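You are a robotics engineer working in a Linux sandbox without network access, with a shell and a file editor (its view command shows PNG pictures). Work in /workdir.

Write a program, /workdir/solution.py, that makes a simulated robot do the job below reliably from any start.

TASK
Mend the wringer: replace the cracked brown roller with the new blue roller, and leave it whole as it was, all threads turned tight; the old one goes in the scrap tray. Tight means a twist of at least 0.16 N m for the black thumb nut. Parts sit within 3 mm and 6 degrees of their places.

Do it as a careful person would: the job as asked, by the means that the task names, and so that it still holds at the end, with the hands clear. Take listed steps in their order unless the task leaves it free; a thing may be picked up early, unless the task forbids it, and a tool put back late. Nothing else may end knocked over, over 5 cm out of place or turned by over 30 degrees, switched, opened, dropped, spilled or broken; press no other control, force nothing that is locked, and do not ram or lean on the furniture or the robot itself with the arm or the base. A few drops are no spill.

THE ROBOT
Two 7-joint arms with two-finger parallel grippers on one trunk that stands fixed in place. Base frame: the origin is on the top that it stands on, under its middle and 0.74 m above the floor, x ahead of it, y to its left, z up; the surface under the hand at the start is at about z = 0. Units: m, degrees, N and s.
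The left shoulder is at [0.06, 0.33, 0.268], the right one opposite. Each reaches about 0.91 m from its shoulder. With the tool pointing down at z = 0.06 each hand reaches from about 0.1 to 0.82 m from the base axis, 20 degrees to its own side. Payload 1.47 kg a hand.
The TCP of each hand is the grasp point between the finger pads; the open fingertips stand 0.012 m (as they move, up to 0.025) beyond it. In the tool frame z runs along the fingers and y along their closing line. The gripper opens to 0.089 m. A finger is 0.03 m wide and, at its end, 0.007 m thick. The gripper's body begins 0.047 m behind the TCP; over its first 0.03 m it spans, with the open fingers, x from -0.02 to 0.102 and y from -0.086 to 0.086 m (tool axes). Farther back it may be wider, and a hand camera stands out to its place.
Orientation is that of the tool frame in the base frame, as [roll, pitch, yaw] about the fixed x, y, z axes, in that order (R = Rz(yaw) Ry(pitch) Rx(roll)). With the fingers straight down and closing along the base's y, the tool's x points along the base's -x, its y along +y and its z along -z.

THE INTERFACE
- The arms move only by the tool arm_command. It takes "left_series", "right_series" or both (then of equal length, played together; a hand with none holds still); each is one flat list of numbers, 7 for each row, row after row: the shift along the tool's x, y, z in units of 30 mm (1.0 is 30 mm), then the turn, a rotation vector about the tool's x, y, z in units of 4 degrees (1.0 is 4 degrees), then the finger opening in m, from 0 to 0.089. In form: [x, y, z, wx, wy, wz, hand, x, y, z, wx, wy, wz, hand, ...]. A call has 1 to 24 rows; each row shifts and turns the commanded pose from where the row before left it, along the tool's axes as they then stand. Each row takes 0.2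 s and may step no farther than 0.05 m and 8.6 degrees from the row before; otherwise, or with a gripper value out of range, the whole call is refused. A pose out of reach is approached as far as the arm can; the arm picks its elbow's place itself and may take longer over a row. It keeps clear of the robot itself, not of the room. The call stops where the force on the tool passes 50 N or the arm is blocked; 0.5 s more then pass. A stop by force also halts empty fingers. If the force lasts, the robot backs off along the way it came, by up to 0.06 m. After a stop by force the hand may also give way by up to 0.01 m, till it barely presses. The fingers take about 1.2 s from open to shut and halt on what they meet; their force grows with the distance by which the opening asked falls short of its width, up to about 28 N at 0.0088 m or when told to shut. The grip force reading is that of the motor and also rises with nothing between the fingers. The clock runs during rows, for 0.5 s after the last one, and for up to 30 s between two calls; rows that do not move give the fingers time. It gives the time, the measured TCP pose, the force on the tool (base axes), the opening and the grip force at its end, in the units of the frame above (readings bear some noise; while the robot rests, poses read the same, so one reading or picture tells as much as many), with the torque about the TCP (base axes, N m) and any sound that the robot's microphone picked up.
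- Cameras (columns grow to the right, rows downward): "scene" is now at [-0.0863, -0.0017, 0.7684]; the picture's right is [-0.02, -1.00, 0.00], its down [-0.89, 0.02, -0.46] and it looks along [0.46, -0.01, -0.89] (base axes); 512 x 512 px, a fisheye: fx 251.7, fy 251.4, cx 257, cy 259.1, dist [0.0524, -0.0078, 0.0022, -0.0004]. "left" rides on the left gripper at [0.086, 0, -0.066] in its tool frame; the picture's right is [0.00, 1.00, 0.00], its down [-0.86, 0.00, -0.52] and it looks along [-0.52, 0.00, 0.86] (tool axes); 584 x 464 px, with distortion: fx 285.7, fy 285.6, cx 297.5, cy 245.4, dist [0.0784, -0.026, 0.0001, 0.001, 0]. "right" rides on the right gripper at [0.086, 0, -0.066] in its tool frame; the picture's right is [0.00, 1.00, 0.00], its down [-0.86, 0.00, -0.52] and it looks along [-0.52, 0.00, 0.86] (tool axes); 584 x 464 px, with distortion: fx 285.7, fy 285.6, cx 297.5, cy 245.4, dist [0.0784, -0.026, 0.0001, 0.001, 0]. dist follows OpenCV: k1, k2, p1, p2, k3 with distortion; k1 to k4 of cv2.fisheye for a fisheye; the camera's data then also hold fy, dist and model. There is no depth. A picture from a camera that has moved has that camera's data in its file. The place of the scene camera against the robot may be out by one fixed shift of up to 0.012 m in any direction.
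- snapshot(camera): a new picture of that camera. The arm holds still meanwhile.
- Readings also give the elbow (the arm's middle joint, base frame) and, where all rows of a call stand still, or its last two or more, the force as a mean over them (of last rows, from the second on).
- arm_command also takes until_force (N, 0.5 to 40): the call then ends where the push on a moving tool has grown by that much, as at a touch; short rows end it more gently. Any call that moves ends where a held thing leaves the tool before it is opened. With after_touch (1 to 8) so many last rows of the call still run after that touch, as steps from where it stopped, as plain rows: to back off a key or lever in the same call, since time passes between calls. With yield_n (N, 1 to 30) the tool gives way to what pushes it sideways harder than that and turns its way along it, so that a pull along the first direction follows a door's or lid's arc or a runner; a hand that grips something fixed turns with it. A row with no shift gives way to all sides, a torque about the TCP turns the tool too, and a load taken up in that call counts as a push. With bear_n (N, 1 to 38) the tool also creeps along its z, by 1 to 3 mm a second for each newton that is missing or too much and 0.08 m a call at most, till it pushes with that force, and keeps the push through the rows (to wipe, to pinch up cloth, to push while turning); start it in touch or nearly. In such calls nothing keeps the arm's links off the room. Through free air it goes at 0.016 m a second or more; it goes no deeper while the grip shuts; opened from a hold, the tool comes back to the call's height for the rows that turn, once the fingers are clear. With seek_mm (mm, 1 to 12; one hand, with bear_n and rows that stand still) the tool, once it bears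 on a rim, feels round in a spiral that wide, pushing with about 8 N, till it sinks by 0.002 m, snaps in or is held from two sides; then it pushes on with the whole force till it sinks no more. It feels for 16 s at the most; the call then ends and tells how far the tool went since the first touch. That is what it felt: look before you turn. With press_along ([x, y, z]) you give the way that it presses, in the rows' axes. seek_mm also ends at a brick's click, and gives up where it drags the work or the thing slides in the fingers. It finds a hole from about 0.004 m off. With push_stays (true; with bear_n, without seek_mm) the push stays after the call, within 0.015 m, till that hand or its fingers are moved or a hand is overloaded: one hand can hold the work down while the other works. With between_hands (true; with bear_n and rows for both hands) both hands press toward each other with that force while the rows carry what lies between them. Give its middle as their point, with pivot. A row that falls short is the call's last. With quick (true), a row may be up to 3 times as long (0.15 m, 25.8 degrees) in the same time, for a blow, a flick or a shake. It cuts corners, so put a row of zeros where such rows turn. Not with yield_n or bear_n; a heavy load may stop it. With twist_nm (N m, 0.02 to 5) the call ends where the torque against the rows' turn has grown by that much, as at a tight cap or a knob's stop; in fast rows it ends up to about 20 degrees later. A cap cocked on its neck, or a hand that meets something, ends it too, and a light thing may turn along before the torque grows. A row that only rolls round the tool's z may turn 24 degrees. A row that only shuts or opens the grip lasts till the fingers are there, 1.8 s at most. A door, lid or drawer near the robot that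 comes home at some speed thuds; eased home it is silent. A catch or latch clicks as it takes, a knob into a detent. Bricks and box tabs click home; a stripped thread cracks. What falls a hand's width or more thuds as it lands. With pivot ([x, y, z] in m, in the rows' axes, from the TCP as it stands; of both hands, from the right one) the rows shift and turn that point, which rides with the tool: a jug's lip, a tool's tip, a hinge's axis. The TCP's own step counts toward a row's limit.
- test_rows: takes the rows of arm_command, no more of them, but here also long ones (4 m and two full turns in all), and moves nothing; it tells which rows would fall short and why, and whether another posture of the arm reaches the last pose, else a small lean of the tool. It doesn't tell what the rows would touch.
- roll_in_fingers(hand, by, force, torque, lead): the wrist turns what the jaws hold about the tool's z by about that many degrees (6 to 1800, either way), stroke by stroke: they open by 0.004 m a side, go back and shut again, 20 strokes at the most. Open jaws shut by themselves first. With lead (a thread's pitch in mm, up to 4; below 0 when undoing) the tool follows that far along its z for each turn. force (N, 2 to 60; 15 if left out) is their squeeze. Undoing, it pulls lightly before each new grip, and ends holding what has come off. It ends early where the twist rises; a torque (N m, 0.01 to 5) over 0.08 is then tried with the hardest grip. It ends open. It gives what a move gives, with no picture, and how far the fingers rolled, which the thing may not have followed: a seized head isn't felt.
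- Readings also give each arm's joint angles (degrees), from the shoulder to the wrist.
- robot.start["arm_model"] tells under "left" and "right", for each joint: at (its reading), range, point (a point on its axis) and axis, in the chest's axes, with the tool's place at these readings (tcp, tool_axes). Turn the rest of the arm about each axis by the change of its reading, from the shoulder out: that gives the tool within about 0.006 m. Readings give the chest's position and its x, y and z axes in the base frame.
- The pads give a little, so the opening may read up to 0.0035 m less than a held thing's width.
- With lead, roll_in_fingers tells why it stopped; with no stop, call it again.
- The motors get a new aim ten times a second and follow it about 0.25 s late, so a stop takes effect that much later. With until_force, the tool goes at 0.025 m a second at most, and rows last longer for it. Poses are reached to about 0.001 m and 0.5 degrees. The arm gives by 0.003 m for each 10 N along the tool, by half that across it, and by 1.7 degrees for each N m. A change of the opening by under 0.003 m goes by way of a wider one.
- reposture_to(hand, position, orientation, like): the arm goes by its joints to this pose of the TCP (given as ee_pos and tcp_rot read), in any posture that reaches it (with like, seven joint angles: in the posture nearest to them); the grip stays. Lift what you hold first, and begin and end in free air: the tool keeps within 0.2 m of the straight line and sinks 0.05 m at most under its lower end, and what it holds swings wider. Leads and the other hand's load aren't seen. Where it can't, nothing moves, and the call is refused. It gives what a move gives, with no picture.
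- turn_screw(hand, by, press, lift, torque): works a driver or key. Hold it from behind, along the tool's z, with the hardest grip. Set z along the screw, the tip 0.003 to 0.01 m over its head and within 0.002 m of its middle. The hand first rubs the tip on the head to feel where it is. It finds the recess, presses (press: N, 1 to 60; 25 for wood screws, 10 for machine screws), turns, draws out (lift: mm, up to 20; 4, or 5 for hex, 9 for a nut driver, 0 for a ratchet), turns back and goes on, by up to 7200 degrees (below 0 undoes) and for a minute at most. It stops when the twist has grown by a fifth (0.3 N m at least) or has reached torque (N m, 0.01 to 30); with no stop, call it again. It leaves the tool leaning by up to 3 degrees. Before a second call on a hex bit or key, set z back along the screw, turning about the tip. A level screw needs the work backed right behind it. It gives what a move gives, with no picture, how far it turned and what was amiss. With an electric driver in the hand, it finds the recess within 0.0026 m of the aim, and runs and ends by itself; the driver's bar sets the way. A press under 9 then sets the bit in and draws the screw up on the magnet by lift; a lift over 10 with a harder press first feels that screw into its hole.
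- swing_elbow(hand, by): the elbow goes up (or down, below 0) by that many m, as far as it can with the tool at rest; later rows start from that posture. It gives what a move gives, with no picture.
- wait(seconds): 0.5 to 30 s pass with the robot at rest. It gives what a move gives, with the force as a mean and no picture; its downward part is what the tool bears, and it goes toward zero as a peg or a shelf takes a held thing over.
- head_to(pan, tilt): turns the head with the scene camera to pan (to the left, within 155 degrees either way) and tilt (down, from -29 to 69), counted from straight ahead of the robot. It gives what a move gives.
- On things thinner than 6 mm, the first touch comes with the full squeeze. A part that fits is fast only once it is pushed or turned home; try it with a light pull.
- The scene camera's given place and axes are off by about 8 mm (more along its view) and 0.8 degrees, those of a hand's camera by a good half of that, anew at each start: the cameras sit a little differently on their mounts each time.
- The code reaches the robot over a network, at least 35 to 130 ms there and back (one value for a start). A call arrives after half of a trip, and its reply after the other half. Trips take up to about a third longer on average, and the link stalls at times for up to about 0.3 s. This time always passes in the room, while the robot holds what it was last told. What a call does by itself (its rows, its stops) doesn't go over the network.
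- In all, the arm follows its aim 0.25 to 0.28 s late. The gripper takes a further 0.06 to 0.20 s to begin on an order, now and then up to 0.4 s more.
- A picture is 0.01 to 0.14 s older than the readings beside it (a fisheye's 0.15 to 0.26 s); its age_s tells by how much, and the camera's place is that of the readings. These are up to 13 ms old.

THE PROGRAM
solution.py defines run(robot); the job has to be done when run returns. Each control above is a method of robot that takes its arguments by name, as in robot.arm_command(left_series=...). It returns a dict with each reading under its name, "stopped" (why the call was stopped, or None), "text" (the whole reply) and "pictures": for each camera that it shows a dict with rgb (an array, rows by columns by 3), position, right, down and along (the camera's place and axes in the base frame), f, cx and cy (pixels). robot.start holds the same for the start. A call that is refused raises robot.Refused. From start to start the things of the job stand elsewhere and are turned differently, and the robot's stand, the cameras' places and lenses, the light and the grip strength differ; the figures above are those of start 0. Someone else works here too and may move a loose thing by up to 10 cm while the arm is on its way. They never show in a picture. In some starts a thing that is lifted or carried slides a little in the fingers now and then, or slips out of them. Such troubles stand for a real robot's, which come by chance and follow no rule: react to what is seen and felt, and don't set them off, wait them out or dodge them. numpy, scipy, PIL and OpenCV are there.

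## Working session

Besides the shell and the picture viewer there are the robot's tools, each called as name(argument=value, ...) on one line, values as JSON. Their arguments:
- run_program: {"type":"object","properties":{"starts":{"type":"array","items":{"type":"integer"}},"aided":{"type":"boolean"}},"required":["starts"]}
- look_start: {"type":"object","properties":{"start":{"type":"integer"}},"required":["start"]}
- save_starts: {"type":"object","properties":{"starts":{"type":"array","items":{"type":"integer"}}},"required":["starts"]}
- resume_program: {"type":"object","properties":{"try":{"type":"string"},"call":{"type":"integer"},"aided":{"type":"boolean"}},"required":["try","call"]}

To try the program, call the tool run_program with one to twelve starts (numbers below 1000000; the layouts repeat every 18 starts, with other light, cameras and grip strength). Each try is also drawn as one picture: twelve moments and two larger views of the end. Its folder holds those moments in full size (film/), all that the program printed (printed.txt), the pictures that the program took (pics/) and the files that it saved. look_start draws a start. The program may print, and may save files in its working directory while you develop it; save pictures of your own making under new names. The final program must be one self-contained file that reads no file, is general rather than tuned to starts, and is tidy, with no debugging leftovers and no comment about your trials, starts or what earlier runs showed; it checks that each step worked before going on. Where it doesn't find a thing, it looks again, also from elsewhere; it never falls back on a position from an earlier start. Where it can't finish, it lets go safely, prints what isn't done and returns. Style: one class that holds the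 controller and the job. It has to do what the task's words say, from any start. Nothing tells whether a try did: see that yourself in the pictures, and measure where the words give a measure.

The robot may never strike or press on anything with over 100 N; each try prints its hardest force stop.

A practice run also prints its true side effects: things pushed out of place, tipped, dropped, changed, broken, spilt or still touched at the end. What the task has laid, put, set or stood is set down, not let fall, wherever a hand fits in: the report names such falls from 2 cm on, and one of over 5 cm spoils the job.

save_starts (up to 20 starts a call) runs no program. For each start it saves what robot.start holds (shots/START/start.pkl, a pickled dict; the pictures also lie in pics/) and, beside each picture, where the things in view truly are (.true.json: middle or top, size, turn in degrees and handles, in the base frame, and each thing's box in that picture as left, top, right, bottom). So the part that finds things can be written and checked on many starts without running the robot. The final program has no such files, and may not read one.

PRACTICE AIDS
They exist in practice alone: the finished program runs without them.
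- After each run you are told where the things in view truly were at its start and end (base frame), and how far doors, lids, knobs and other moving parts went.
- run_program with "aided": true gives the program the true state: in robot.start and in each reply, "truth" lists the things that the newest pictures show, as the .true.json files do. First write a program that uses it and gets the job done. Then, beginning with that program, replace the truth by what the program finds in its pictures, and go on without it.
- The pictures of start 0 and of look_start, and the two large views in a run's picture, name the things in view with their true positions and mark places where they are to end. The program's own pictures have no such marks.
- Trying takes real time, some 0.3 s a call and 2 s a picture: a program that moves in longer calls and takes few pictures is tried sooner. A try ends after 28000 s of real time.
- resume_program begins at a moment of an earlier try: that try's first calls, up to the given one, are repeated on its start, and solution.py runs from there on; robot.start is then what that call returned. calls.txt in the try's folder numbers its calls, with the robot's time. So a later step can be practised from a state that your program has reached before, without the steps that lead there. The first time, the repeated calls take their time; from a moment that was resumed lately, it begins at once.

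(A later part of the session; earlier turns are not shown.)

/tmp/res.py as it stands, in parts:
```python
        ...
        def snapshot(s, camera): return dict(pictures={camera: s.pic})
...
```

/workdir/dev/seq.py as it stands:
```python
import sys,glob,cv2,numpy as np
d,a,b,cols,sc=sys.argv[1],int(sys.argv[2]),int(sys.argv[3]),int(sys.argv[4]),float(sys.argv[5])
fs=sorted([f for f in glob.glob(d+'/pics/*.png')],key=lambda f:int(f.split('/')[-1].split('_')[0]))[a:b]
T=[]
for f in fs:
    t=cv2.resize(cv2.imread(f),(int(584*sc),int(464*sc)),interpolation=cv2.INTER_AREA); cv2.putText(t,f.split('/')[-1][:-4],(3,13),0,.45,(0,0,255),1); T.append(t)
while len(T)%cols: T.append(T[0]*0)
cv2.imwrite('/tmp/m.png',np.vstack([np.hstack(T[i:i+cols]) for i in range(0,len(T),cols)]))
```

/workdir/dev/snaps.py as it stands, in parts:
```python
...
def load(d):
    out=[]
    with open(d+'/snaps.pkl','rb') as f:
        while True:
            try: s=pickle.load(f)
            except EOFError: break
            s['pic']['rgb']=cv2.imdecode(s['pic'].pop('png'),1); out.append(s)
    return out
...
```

run_program(starts=[372,373,374,375,376,377,378,379,380,381,382,383], aided=false)

```text
start 372: the program ran to its end; ended at 1327 s after 700 calls; force stops 0; side effects: none; picture: runs/036_start372/film.png
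truly, at the start (base frame, m): white geared roller middle [0.195, 0.32, 0.062], turned -90.0 degrees; blue roller middle [0.058, 0.624, 0.02], turned 87.0 degrees; pressure bar middle [0.194, 0.32, 0.176], turned -90.0 degrees; bronze bearing middle [0.195, 0.425, 0.129], turned -90.0 degrees; pressure spring middle [0.195, 0.425, 0.151], turned -90.0 degrees; bronze bearing middle [0.195, 0.215, 0.129], turned -90.0 degrees; black thumb nut middle [0.195, 0.47, 0.195], turned -90.0 degrees; black thumb nut middle [0.195, 0.17, 0.195], turned -90.0 degrees; cracked brown roller middle [0.195, 0.32, 0.102], turned -90.0 degrees; wringer scrap top [0.265, -0.03, 0.004], turned -90.0 degrees; scrap tray middle [0.265, -0.03, 0.015], turned -90.0 degrees
truly, at the end (base frame, m): white geared roller middle [0.195, 0.32, 0.062], turned -90.0 degrees; blue roller middle [0.195, 0.32, 0.102], turned -90.0 degrees; pressure bar middle [0.195, 0.32, 0.176], turned -90.0 degrees; bronze bearing middle [0.196, 0.214, 0.129], turned -90.0 degrees; pressure spring middle [0.196, 0.215, 0.151], turned -90.0 degrees; black thumb nut middle [0.195, 0.47, 0.195], turned 28.0 degrees; black thumb nut middle [0.195, 0.17, 0.195], turned 24.0 degrees; cracked brown roller middle [0.266, -0.031, 0.024], turned -180.0 degrees; wringer scrap top [0.265, -0.03, 0.004], turned -90.0 degrees; leaflet middle [0.481, 0.358, 0.133], turned -72.0 degrees

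start 373: the program ran to its end; ended at 2264 s after 967 calls; force stops 0; side effects: none; picture: runs/036_start373/film.png
truly, at the start (base frame, m): white geared roller middle [0.294, 0.02, 0.062], turned -90.0 degrees; blue roller middle [0.144, 0.046, 0.02], turned 73.0 degrees; pressure bar middle [0.294, 0.02, 0.176], turned -90.0 degrees; black thumb nut middle [0.295, 0.17, 0.195], turned -90.0 degrees; black thumb nut middle [0.295, -0.13, 0.195], turned -90.0 degrees; cracked brown roller middle [0.294, 0.02, 0.102], turned -90.0 degrees; wringer scrap top [0.365, -0.33, 0.004], turned -90.0 degrees
truly, at the end (base frame, m): white geared roller middle [0.294, 0.02, 0.062], turned -90.0 degrees; blue roller middle [0.295, 0.02, 0.102], turned 90.0 degrees; pressure bar middle [0.296, 0.019, 0.176], turned -90.0 degrees; bronze bearing middle [0.294, -0.085, 0.129], turned -90.0 degrees; black thumb nut middle [0.295, 0.17, 0.195], turned 50.0 degrees; black thumb nut middle [0.295, -0.13, 0.195], turned -19.0 degrees; cracked brown roller middle [0.363, -0.33, 0.024], turned 180.0 degrees; wringer scrap top [0.365, -0.33, 0.004], turned -90.0 degrees

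start 374: the program ran to its end; ended at 813 s after 418 calls; force stops 0; side effects: wringer upper on the floor; picture: runs/036_start374/film.png
truly, at the start (base frame, m): white geared roller middle [0.195, 0.32, 0.062], turned -90.0 degrees; blue roller middle [-0.002, 0.724, 0.02], turned 39.0 degrees; pressure bar middle [0.194, 0.32, 0.176], turned -90.0 degrees; bronze bearing middle [0.195, 0.425, 0.129], turned -90.0 degrees; pressure spring middle [0.195, 0.425, 0.151], turned -90.0 degrees; black thumb nut middle [0.195, 0.47, 0.195], turned -90.0 degrees; black thumb nut middle [0.195, 0.17, 0.195], turned -90.0 degrees; cracked brown roller middle [0.195, 0.32, 0.102], turned -90.0 degrees; wringer scrap top [0.265, -0.03, 0.004], turned -90.0 degrees
truly, at the end (base frame, m): white geared roller middle [0.195, 0.32, 0.062], turned -90.0 degrees; pressure bar middle [0.468, 0.089, 0.01], turned -60.0 degrees; bronze bearing middle [0.29, 0.529, 0.021], turned -90.0 degrees; pressure spring middle [0.29, 0.529, 0.043], turned -90.0 degrees; bronze bearing middle [0.37, 0.35, 0.021], turned -30.0 degrees; pressure spring middle [0.37, 0.35, 0.043], turned -30.0 degrees; black thumb nut middle [0.43, 0.471, 0.009], turned 55.0 degrees; black thumb nut middle [0.307, 0.122, 0.009], turned 128.0 degrees; cracked brown roller middle [0.265, -0.03, 0.024], turned 180.0 degrees; wringer scrap top [0.265, -0.03, 0.004], turned -90.0 degrees
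Stopped, as the new roller is not to be found. Not done: put in the new roller, put in the near bearing, put in the far bearing, put in the bar, screw on the near nut, screw on the far nut, check the old roller

start 375: the program ran to its end; ended at 1324 s after 696 calls; force stops 0; side effects: none; picture: runs/036_start375/film.png
truly, at the start (base frame, m): white geared roller middle [0.195, 0.32, 0.062], turned -90.0 degrees; blue roller middle [0.145, 0.53, 0.02], turned 163.0 degrees; pressure bar middle [0.194, 0.32, 0.176], turned -90.0 degrees; bronze bearing middle [0.195, 0.425, 0.129], turned -90.0 degrees; pressure spring middle [0.195, 0.425, 0.151], turned -90.0 degrees; black thumb nut middle [0.195, 0.47, 0.195], turned -90.0 degrees; black thumb nut middle [0.195, 0.17, 0.195], turned -90.0 degrees; cracked brown roller middle [0.195, 0.32, 0.102], turned -90.0 degrees; wringer scrap top [0.265, -0.03, 0.004], turned -90.0 degrees
truly, at the end (base frame, m): white geared roller middle [0.195, 0.32, 0.062], turned -90.0 degrees; blue roller middle [0.195, 0.32, 0.102], turned 90.0 degrees; pressure bar middle [0.195, 0.319, 0.176], turned -90.0 degrees; bronze bearing middle [0.195, 0.215, 0.129], turned -90.0 degrees; pressure spring middle [0.196, 0.216, 0.151], turned -91.0 degrees; black thumb nut middle [0.195, 0.47, 0.195], turned 8.0 degrees; black thumb nut middle [0.195, 0.17, 0.195], turned 14.0 degrees; cracked brown roller middle [0.264, -0.031, 0.024], turned 179.0 degrees; wringer scrap top [0.265, -0.03, 0.004], turned -90.0 degrees; leaflet middle [0.488, 0.324, 0.133], turned -81.0 degrees

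start 376: the program ran to its end; ended at 1418 s after 668 calls; force stops 0; side effects: none; picture: runs/036_start376/film.png
truly, at the start (base frame, m): white geared roller middle [0.294, 0.02, 0.062], turned -90.0 degrees; blue roller middle [0.194, 0.216, 0.02], turned 73.0 degrees; pressure bar middle [0.294, 0.02, 0.176], turned -90.0 degrees; bronze bearing middle [0.295, 0.125, 0.129], turned -90.0 degrees; black thumb nut middle [0.295, 0.17, 0.195], turned -90.0 degrees; black thumb nut middle [0.295, -0.13, 0.195], turned -90.0 degrees; cracked brown roller middle [0.294, 0.02, 0.102], turned -90.0 degrees; wringer scrap top [0.365, -0.33, 0.004], turned -90.0 degrees; scrap tray middle [0.365, -0.33, 0.015], turned -90.0 degrees; leaflet middle [0.586, 0.088, 0.133], turned -98.0 degrees
truly, at the end (base frame, m): white geared roller middle [0.294, 0.02, 0.062], turned -90.0 degrees; blue roller middle [0.295, 0.019, 0.102], turned 90.0 degrees; pressure bar middle [0.295, 0.02, 0.176], turned -90.0 degrees; bronze bearing middle [0.295, -0.086, 0.129], turned -90.0 degrees; black thumb nut middle [0.295, 0.17, 0.195], turned 84.0 degrees; black thumb nut middle [0.295, -0.13, 0.195], turned 157.0 degrees; cracked brown roller middle [0.365, -0.326, 0.024], turned 0.0 degrees; wringer scrap top [0.365, -0.33, 0.004], turned -90.0 degrees

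start 377: the program ran to its end; ended at 1398 s after 681 calls; force stops 0; side effects: none; picture: runs/036_start377/film.png
truly, at the start (base frame, m): white geared roller middle [0.294, 0.32, 0.062], turned -90.0 degrees; blue roller middle [0.119, 0.524, 0.02], turned -115.0 degrees; pressure bar middle [0.294, 0.32, 0.176], turned -90.0 degrees; bronze bearing middle [0.295, 0.425, 0.129], turned -90.0 degrees; bronze bearing middle [0.295, 0.215, 0.129], turned -90.0 degrees; black thumb nut middle [0.295, 0.47, 0.195], turned -90.0 degrees; black thumb nut middle [0.295, 0.17, 0.195], turned -90.0 degrees; cracked brown roller middle [0.294, 0.32, 0.102], turned -90.0 degrees; wringer scrap top [0.365, -0.03, 0.004], turned -90.0 degrees
truly, at the end (base frame, m): white geared roller middle [0.295, 0.32, 0.062], turned -90.0 degrees; blue roller middle [0.294, 0.321, 0.102], turned 90.0 degrees; pressure bar middle [0.295, 0.319, 0.176], turned -90.0 degrees; bronze bearing middle [0.296, 0.426, 0.129], turned -90.0 degrees; bronze bearing middle [0.296, 0.214, 0.129], turned -90.0 degrees; pressure spring middle [0.298, 0.214, 0.15], turned -89.0 degrees; black thumb nut middle [0.295, 0.47, 0.195], turned 26.0 degrees; black thumb nut middle [0.295, 0.17, 0.195], turned 12.0 degrees; cracked brown roller middle [0.364, -0.029, 0.024], turned 180.0 degrees; wringer scrap top [0.365, -0.03, 0.004], turned -90.0 degrees

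start 378: the program ran to its end; ended at 1316 s after 633 calls; force stops 0; side effects: none; picture: runs/036_start378/film.png
truly, at the start (base frame, m): white geared roller middle [0.294, -0.03, 0.062], turned -90.0 degrees; blue roller middle [0.194, 0.176, 0.02], turned 169.0 degrees; pressure bar middle [0.294, -0.03, 0.176], turned -90.0 degrees; black thumb nut middle [0.295, 0.12, 0.195], turned -90.0 degrees; black thumb nut middle [0.295, -0.18, 0.195], turned -90.0 degrees; cracked brown roller middle [0.294, -0.03, 0.102], turned -90.0 degrees; wringer scrap top [0.365, -0.38, 0.004], turned -90.0 degrees
truly, at the end (base frame, m): white geared roller middle [0.294, -0.03, 0.062], turned -90.0 degrees; blue roller middle [0.295, -0.031, 0.102], turned -90.0 degrees; pressure bar middle [0.295, -0.029, 0.176], turned -90.0 degrees; bronze bearing middle [0.295, -0.136, 0.129], turned -90.0 degrees; black thumb nut middle [0.295, 0.12, 0.195], turned 103.0 degrees; black thumb nut middle [0.295, -0.18, 0.195], turned 55.0 degrees; cracked brown roller middle [0.364, -0.38, 0.024], turned 0.0 degrees; wringer scrap top [0.365, -0.38, 0.004], turned -90.0 degrees; scrap tray middle [0.365, -0.38, 0.015], turned -90.0 degrees

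start 379: the program ran to its end; ended at 1642 s after 802 calls; force stops 0; side effects: none; picture: runs/036_start379/film.png
truly, at the start (base frame, m): white geared roller middle [0.195, 0.32, 0.062], turned -90.0 degrees; blue roller middle [0.057, 0.507, 0.02], turned -67.0 degrees; pressure bar middle [0.194, 0.32, 0.176], turned -90.0 degrees; bronze bearing middle [0.195, 0.425, 0.129], turned -90.0 degrees; pressure spring middle [0.195, 0.425, 0.151], turned -90.0 degrees; black thumb nut middle [0.195, 0.47, 0.195], turned -90.0 degrees; black thumb nut middle [0.195, 0.17, 0.195], turned -90.0 degrees; cracked brown roller middle [0.195, 0.32, 0.102], turned -90.0 degrees; wringer scrap top [0.265, -0.03, 0.004], turned -90.0 degrees; scrap tray middle [0.265, -0.03, 0.015], turned -90.0 degrees; leaflet middle [0.486, 0.383, 0.133], turned -69.0 degrees
truly, at the end (base frame, m): white geared roller middle [0.195, 0.32, 0.062], turned -90.0 degrees; blue roller middle [0.195, 0.319, 0.102], turned -90.0 degrees; pressure bar middle [0.195, 0.32, 0.176], turned -90.0 degrees; bronze bearing middle [0.195, 0.214, 0.129], turned -90.0 degrees; pressure spring middle [0.194, 0.214, 0.151], turned -90.0 degrees; black thumb nut middle [0.195, 0.47, 0.195], turned 26.0 degrees; black thumb nut middle [0.195, 0.17, 0.195], turned -65.0 degrees; cracked brown roller middle [0.267, -0.032, 0.024], turned 179.0 degrees; wringer scrap top [0.265, -0.03, 0.004], turned -90.0 degrees; leaflet middle [0.486, 0.383, 0.133], turned -69.0 degrees

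start 380: the program ran to its end; ended at 1266 s after 577 calls; force stops 0; side effects: none; picture: runs/036_start380/film.png
truly, at the start (base frame, m): white geared roller middle [0.294, 0.32, 0.062], turned -90.0 degrees; blue roller middle [0.077, 0.508, 0.02], turned 122.0 degrees; pressure bar middle [0.294, 0.32, 0.176], turned -90.0 degrees; black thumb nut middle [0.295, 0.47, 0.195], turned -90.0 degrees; black thumb nut middle [0.295, 0.17, 0.195], turned -90.0 degrees; cracked brown roller middle [0.294, 0.32, 0.102], turned -90.0 degrees; wringer scrap top [0.365, -0.03, 0.004], turned -90.0 degrees
truly, at the end (base frame, m): white geared roller middle [0.294, 0.32, 0.062], turned -90.0 degrees; blue roller middle [0.295, 0.321, 0.102], turned 90.0 degrees; pressure bar middle [0.295, 0.321, 0.176], turned -90.0 degrees; bronze bearing middle [0.295, 0.426, 0.129], turned -90.0 degrees; bronze bearing middle [0.295, 0.215, 0.129], turned -90.0 degrees; pressure spring middle [0.297, 0.215, 0.151], turned -90.0 degrees; black thumb nut middle [0.295, 0.47, 0.195], turned 24.0 degrees; black thumb nut middle [0.295, 0.17, 0.195], turned 160.0 degrees; cracked brown roller middle [0.365, -0.03, 0.024], turned -180.0 degrees; wringer scrap top [0.365, -0.03, 0.004], turned -90.0 degrees

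start 381: the program ran to its end; ended at 1324 s after 635 calls; force stops 0; side effects: none; picture: runs/036_start381/film.png
truly, at the start (base frame, m): white geared roller middle [0.294, -0.03, 0.062], turned -90.0 degrees; blue roller middle [0.248, 0.195, 0.02], turned 175.0 degrees; pressure bar middle [0.294, -0.03, 0.176], turned -90.0 degrees; bronze bearing middle [0.295, 0.075, 0.129], turned -90.0 degrees; black thumb nut middle [0.295, 0.12, 0.195], turned -90.0 degrees; black thumb nut middle [0.295, -0.18, 0.195], turned -90.0 degrees; cracked brown roller middle [0.294, -0.03, 0.102], turned -90.0 degrees; wringer scrap top [0.365, -0.38, 0.004], turned -90.0 degrees; leaflet middle [0.637, -0.028, 0.133], turned -105.0 degrees; scrap tray middle [0.365, -0.38, 0.015], turned -90.0 degrees
truly, at the end (base frame, m): white geared roller middle [0.294, -0.03, 0.062], turned -90.0 degrees; blue roller middle [0.295, -0.03, 0.102], turned 90.0 degrees; pressure bar middle [0.295, -0.029, 0.176], turned -90.0 degrees; bronze bearing middle [0.295, -0.135, 0.129], turned -90.0 degrees; black thumb nut middle [0.295, 0.12, 0.195], turned 148.0 degrees; black thumb nut middle [0.295, -0.18, 0.195], turned -17.0 degrees; cracked brown roller middle [0.364, -0.378, 0.024], turned 0.0 degrees; wringer scrap top [0.365, -0.38, 0.004], turned -90.0 degrees; scrap tray middle [0.365, -0.38, 0.015], turned -90.0 degrees

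start 382: the program ran to its end; ended at 2771 s after 1202 calls; force stops 0; side effects: none; picture: runs/036_start382/film.png
truly, at the start (base frame, m): white geared roller middle [0.244, 0.02, 0.062], turned -90.0 degrees; blue roller middle [0.257, 0.21, 0.02], turned -179.0 degrees; pressure bar middle [0.244, 0.02, 0.176], turned -90.0 degrees; black thumb nut middle [0.245, 0.17, 0.195], turned -90.0 degrees; black thumb nut middle [0.245, -0.13, 0.195], turned -90.0 degrees; cracked brown roller middle [0.244, 0.02, 0.102], turned -90.0 degrees; wringer scrap top [0.315, -0.33, 0.004], turned -90.0 degrees
truly, at the end (base frame, m): white geared roller middle [0.245, 0.02, 0.062], turned -90.0 degrees; blue roller middle [0.244, 0.021, 0.102], turned -90.0 degrees; pressure bar middle [0.245, 0.021, 0.176], turned -90.0 degrees; black thumb nut middle [0.245, 0.17, 0.195], turned -17.0 degrees; black thumb nut middle [0.245, -0.13, 0.195], turned -35.0 degrees; cracked brown roller middle [0.316, -0.331, 0.024], turned 180.0 degrees; wringer scrap top [0.315, -0.33, 0.004], turned -90.0 degrees

start 383: the program ran to its end; ended at 1310 s after 607 calls; force stops 0; side effects: none; picture: runs/036_start383/film.png
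truly, at the start (base frame, m): white geared roller middle [0.294, 0.02, 0.062], turned -90.0 degrees; blue roller middle [0.12, 0.221, 0.02], turned -4.0 degrees; pressure bar middle [0.294, 0.02, 0.176], turned -90.0 degrees; black thumb nut middle [0.295, 0.17, 0.195], turned -90.0 degrees; black thumb nut middle [0.295, -0.13, 0.195], turned -90.0 degrees; cracked brown roller middle [0.294, 0.02, 0.102], turned -90.0 degrees; wringer scrap top [0.365, -0.33, 0.004], turned -90.0 degrees
truly, at the end (base frame, m): white geared roller middle [0.295, 0.02, 0.062], turned -90.0 degrees; blue roller middle [0.295, 0.02, 0.102], turned 90.0 degrees; pressure bar middle [0.295, 0.02, 0.176], turned -90.0 degrees; bronze bearing middle [0.294, -0.085, 0.129], turned 90.0 degrees; black thumb nut middle [0.295, 0.17, 0.195], turned 35.0 degrees; black thumb nut middle [0.295, -0.13, 0.195], turned -19.0 degrees; cracked brown roller middle [0.366, -0.328, 0.024], turned 0.0 degrees; wringer scrap top [0.365, -0.33, 0.004], turned -90.0 degrees
```

```bash
cd /workdir; cp solution.py final/solution_036.py; cp -r dev final/dev_036 2>/dev/null; python3 dev/seq.py runs/036_start374 28 70 7 0.42; awk '$1>=310 && $1<=365' runs/036_start374/calls.txt | awk '{printf "%s %s %s; ", $1,$2,substr($4,1,4)}'; ls runs/036_start374/film
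```

```text
310 575.4 arm_; 311 576.2 arm_; 312 577.5 arm_; 313 580.3 arm_; 314 585.9 arm_; 315 588.6 arm_; 316 589.4 arm_; 317 591.6 arm_; 318 592.8 arm_; 319 594.2 arm_; 320 596.2 arm_; 321 598.0 repo; 322 599.6 arm_; 323 604.5 arm_; 324 604.6 snap; 325 610.1 arm_; 326 613.5 arm_; 327 613.5 snap; 328 618.4 arm_; 329 618.5 snap; 330 625.4 arm_; 331 630.8 arm_; 332 634.2 arm_; 333 639.1 arm_; 334 639.1 snap; 335 645.0 arm_; 336 648.4 arm_; 337 648.4 snap; 338 653.4 arm_; 339 653.5 snap; 340 667.5 test; 341 667.5 test; 342 667.8 test; 343 667.8 test; 344 668.0 test; 345 668.0 test; 346 668.2 test; 347 668.2 test; 348 668.4 test; 349 670.1 arm_; 350 672.5 repo; 351 674.4 arm_; 352 674.5 snap; 353 675.4 arm_; 354 676.1 arm_; 355 678.9 arm_; 356 679.7 arm_; 357 681.1 arm_; 358 684.5 arm_; 359 685.7 arm_; 360 687.1 arm_; 361 691.4 arm_; 362 696.2 arm_; 363 696.3 snap; 364 701.9 arm_; 365 705.4 arm_; 00_0s.png
01_31s.png
02_66s.png
03_108s.png
04_140s.png
05_197s.png
06_248s.png
07_349s.png
08_434s.png
09_604s.png
10_710s.png
11_813s.png
```

View /tmp/m.png

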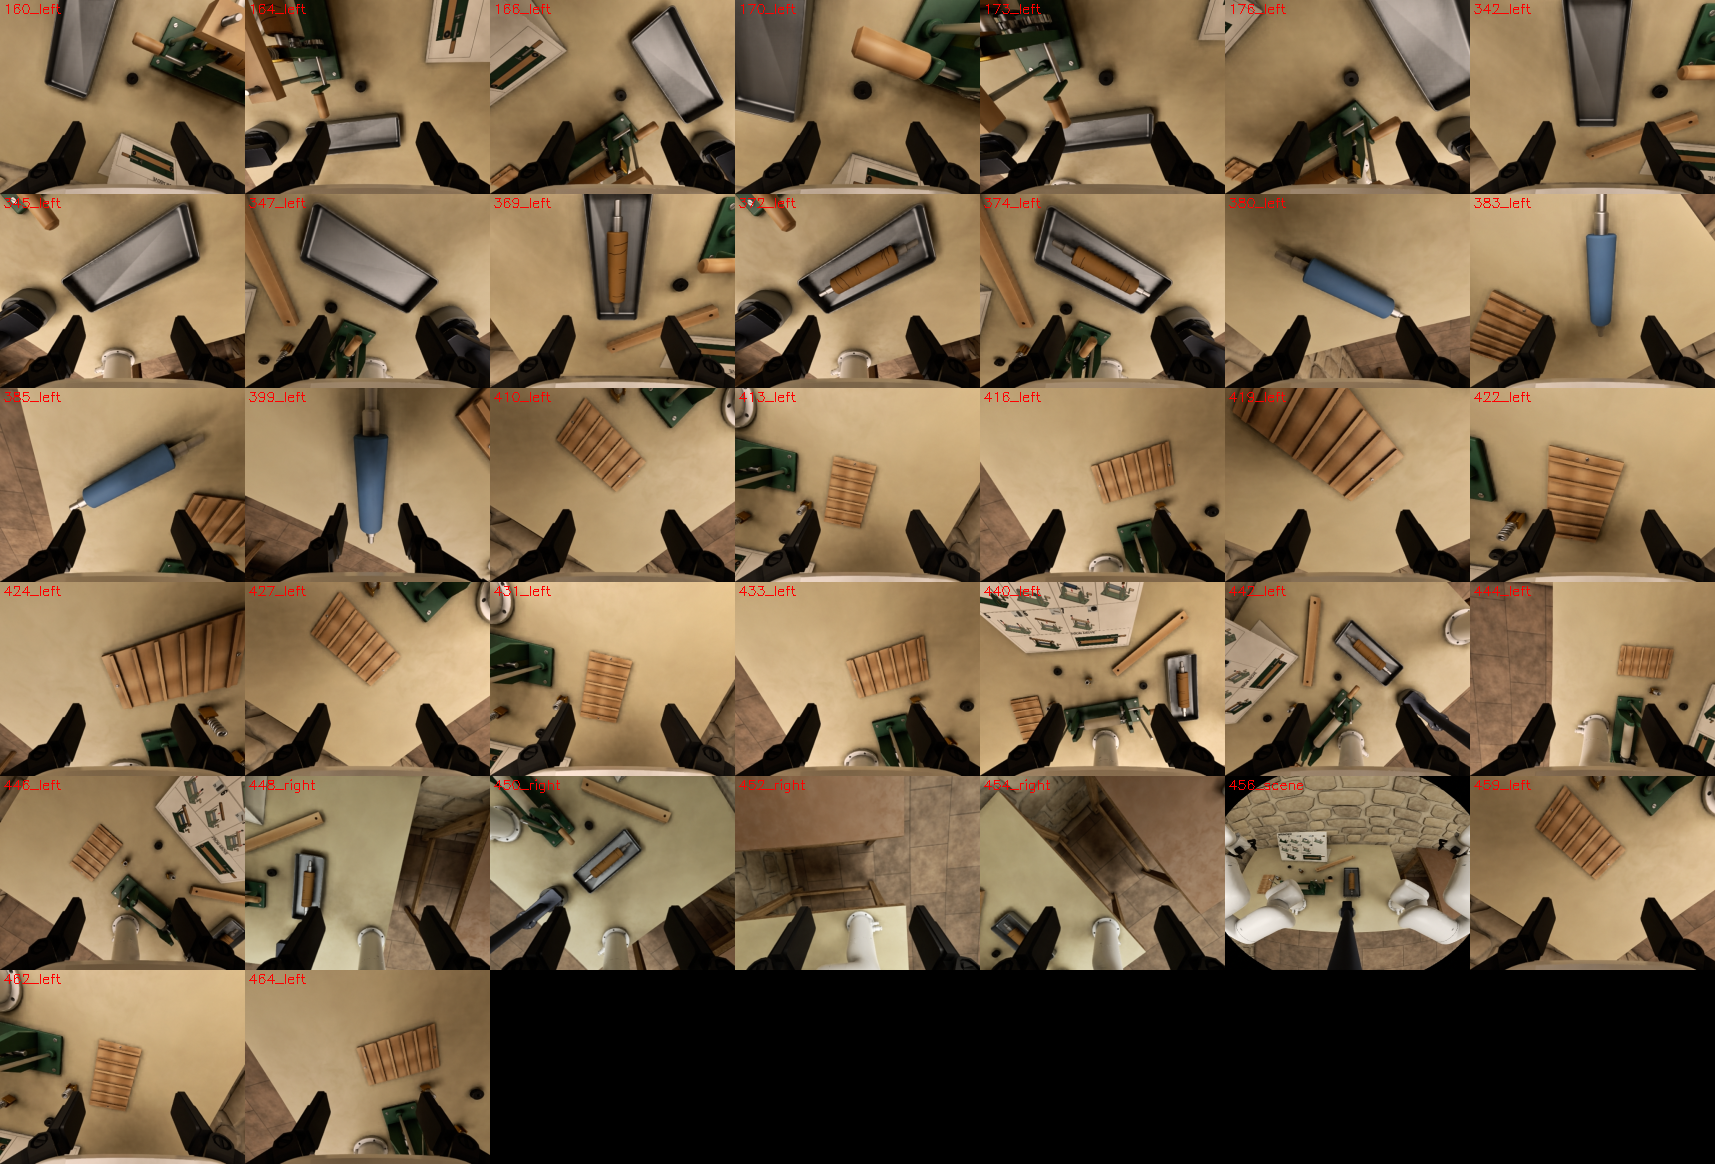

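View /workdir/runs/036_start374/film.png

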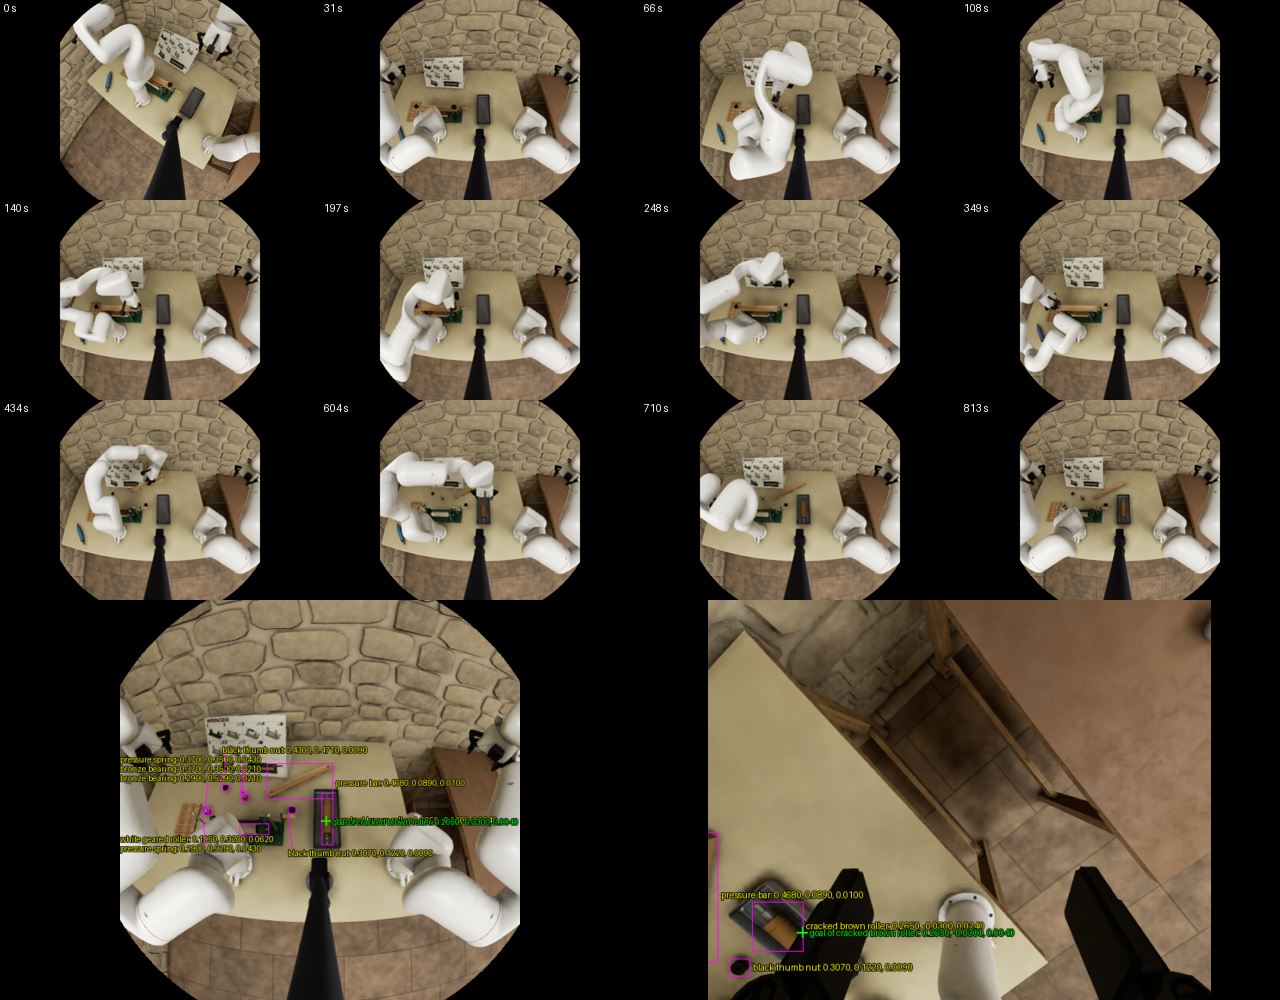

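```bash
cd /workdir && python3 - <<'E'
import json,numpy as np
for n in (385,399,410,413,416,419,422,424):
    j=json.load(open('runs/036_start374/pics/%03d_left.json'%n)); p=np.array(j['position']); a=np.array(j['along']); print(n,p,np.round(p-a*p[2]/a[2],3))
E
python3 dev/endcheck.py runs/036_start37[235679] && cp /tmp/m.png /tmp/a.png && python3 dev/endcheck.py runs/036_start378 runs/036_start38[0-3] && cp /tmp/m.png /tmp/b.png
cat > solution.py <<'E'
def run(robot):
    print({k: robot.start[k] for k in ('time', 'left_ee_pos', 'left_tcp_rot', 'left_grip_width', 'stopped', 'text') if k in robot.start})
    for i in range(14):
        r = robot.snapshot(camera='left' if i % 2 == 0 else 'scene')
        print(i, [(t['centre'], t['yaw'], t['tilt']) for t in r.get('truth') or [] if 'blue' in t['name']])
        if i % 2:
            print(robot.wait(seconds=0.5)['time'])
E
```

```text
385 [-0.0116  0.8063  0.1855] [ 0.004  0.695 -0.   ]
399 [0.0678 0.778  0.1605] [-0.007  0.717  0.   ]
410 [0.2115 0.6171 0.335 ] [0.135 0.7   0.   ]
413 [0.0953 0.6529 0.3329] [0.207 0.679 0.   ]
416 [0.1845 0.7349 0.3313] [0.151 0.627 0.   ]
419 [0.2225 0.6034 0.1863] [0.146 0.685 0.   ]
422 [0.0803 0.6477 0.1863] [0.19  0.673 0.   ]
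424 [0.1868 0.7499 0.1856] [0.154 0.643 0.   ]
```

View /tmp/a.png

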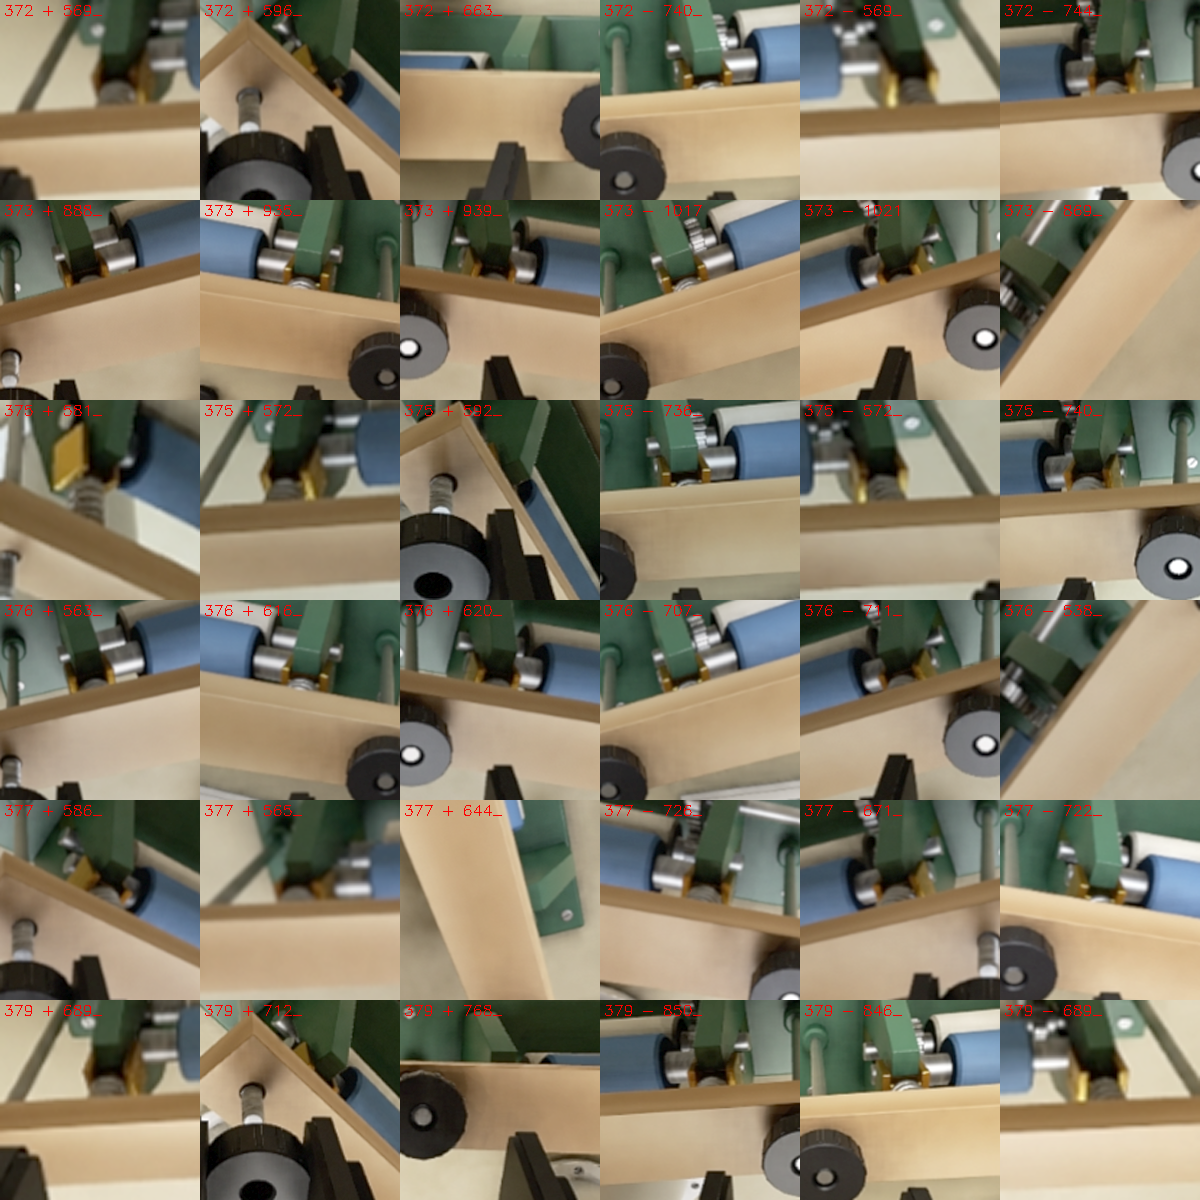

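View /tmp/b.png

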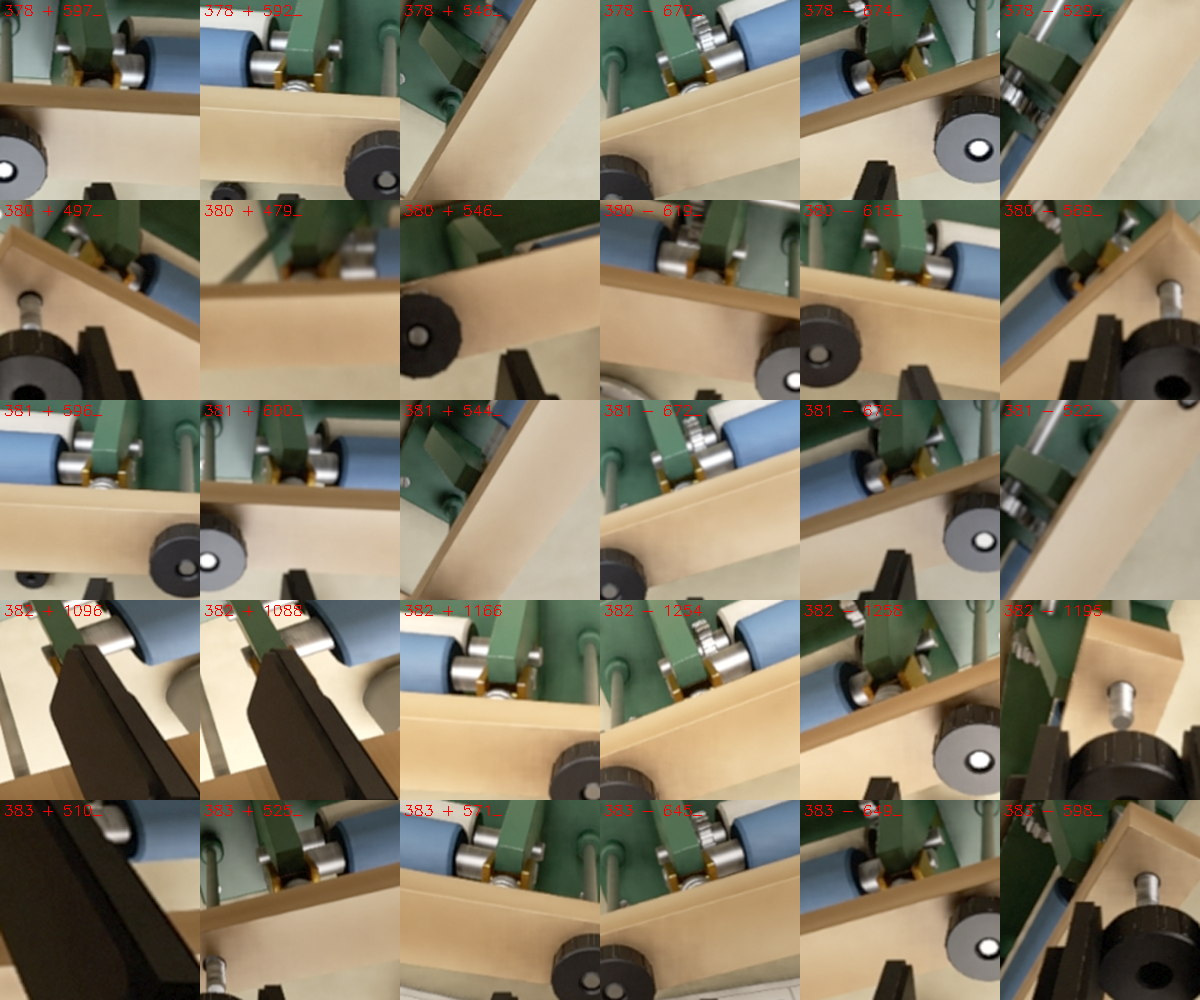

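resume_program(try="036_start374", call=358, aided=true)

```text
start 374: the program ran to its end; ended at 693 s after 21 calls; force stops 0; side effects: wringer upper on the floor; picture: runs/037_start374/film.png
truly, at the start (base frame, m): white geared roller middle [0.195, 0.32, 0.062], turned -90.0 degrees; blue roller middle [-0.002, 0.724, 0.02], turned 39.0 degrees; pressure bar middle [0.194, 0.32, 0.176], turned -90.0 degrees; bronze bearing middle [0.195, 0.425, 0.129], turned -90.0 degrees; pressure spring middle [0.195, 0.425, 0.151], turned -90.0 degrees; black thumb nut middle [0.195, 0.47, 0.195], turned -90.0 degrees; black thumb nut middle [0.195, 0.17, 0.195], turned -90.0 degrees; cracked brown roller middle [0.195, 0.32, 0.102], turned -90.0 degrees; wringer scrap top [0.265, -0.03, 0.004], turned -90.0 degrees
truly, at the end (base frame, m): white geared roller middle [0.195, 0.32, 0.062], turned -90.0 degrees; pressure bar middle [0.468, 0.089, 0.01], turned -60.0 degrees; bronze bearing middle [0.29, 0.529, 0.021], turned -90.0 degrees; bronze bearing middle [0.37, 0.35, 0.021], turned -30.0 degrees; pressure spring middle [0.37, 0.35, 0.043], turned -30.0 degrees; black thumb nut middle [0.43, 0.471, 0.009], turned 55.0 degrees; black thumb nut middle [0.307, 0.122, 0.009], turned 128.0 degrees; cracked brown roller middle [0.265, -0.03, 0.024], turned 180.0 degrees; wringer scrap top [0.265, -0.03, 0.004], turned -90.0 degrees
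{'time': 684.5, 'left_ee_pos': [0.1636, 0.6715, 0.0812], 'left_tcp_rot': [173.7, 0.3, 5.7], 'left_grip_width': 0.0259, 'stopped': 'stopped in row 13 (left hand): the held thing left the tool; the commanded pose is now the measured one', 'text': "time: 684.5\nleft_ee_pos: [0.1636, 0.6715, 0.0812]\nleft_tcp_rot: [173.7, 0.3, 5.7]\nleft_contact_force: [1.4, -0.2, -0.3]\nleft_ft_torque: [0.08, 0.18, -0.02]\nleft_grip_width: 0.0259\nleft_finger_force: 0.1\nleft_joint angles: [-75.3, -2.4, 1.2, 145.7, 3.1, 42.7, -70.9]\nleft_elbow: [0.0738, 0.3675, 0.5612]\nright_ee_pos: [0.2745, -0.5102, 0.4196]\nright_tcp_rot: [180.0, -20.0, -39.8]\nright_contact_force: [-0.2, -0.4, -0.2]\nright_ft_torque: [-0.06, 0.06, 0.01]\nright_grip_width: 0.0885\nright_finger_force: 0.0\nright_joint angles: [-39.0, -52.2, -0.6, 132.1, -0.5, 80.1, 0.4]\nright_elbow: [-0.0929, -0.2071, 0.487]\nleft joints allow a turn about the tool's z of: [100.0, -240.0]\nchest position: [0.0001, 0.0, 0.2681]\nchest axes: [[1.0, -0.0003, -0.0001], [0.0003, 1.0, 0.0], [0.0001, 0.0, 1.0]]\nhead pan, tilt: [0.0, 60.1]\nstopped in row 13 (left hand): the held thing left the tool; the commanded pose is now the measured one"}
0 [([-0.08, 1.022, 0.01], 28.0, 86)]
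1 [([-0.086, 1.043, -0.053], 16.0, 46)]
685.8
2 [([-0.017, 1.06, -0.72], -130.0, 97)]
3 []
687.0
4 []
5 []
688.2
6 []
7 []
689.4
8 []
9 []
690.6
10 []
11 []
691.8
12 []
13 []
693.1
```

```bash
cd /workdir && cp final/solution_036.py solution.py; cat runs/037*/printed.txt | cut -c1-900
```

```text
{'time': 684.5, 'left_ee_pos': [0.1636, 0.6715, 0.0812], 'left_tcp_rot': [173.7, 0.3, 5.7], 'left_grip_width': 0.0259, 'stopped': 'stopped in row 13 (left hand): the held thing left the tool; the commanded pose is now the measured one', 'text': "time: 684.5\nleft_ee_pos: [0.1636, 0.6715, 0.0812]\nleft_tcp_rot: [173.7, 0.3, 5.7]\nleft_contact_force: [1.4, -0.2, -0.3]\nleft_ft_torque: [0.08, 0.18, -0.02]\nleft_grip_width: 0.0259\nleft_finger_force: 0.1\nleft_joint angles: [-75.3, -2.4, 1.2, 145.7, 3.1, 42.7, -70.9]\nleft_elbow: [0.0738, 0.3675, 0.5612]\nright_ee_pos: [0.2745, -0.5102, 0.4196]\nright_tcp_rot: [180.0, -20.0, -39.8]\nright_contact_force: [-0.2, -0.4, -0.2]\nright_ft_torque: [-0.06, 0.06, 0.01]\nright_grip_width: 0.0885\nright_finger_force: 0.0\nright_joint angles: [-39.0, -52.2, -0.6, 132.1, -0.5, 80.1, 0.4]\nright_elbow: [-0.0929, -0.2071, 0.487]\nleft joints allow a turn ab
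0 [([-0.08, 1.022, 0.01], 28.0, 86)]
1 [([-0.086, 1.043, -0.053], 16.0, 46)]
685.8
2 [([-0.017, 1.06, -0.72], -130.0, 97)]
3 []
687.0
4 []
5 []
688.2
6 []
7 []
689.4
8 []
9 []
690.6
10 []
11 []
691.8
12 []
13 []
693.1
```

```bash
cd /workdir; md5sum solution.py final/solution_036.py runs/036_start383/solution.py; for s in 372 373 375 376 377 378 379 380 381 382 383; do echo -n "$s:$(ls runs/036_start$s/pics/*.png | wc -l) "; done; echo; python3 dev/seq.py runs/036_start382 28 172 14 0.24 && cp /tmp/m.png /tmp/a.png; python3 dev/seq.py runs/036_start373 28 140 14 0.24 && cp /tmp/m.png /tmp/b.png
```

```text
572df3b9b4866db2a76a47d22ef24a2f  solution.py
572df3b9b4866db2a76a47d22ef24a2f  final/solution_036.py
572df3b9b4866db2a76a47d22ef24a2f  runs/036_start383/solution.py
372:86 373:191 375:85 376:89 377:92 378:89 379:108 380:88 381:85 382:256 383:85 
```

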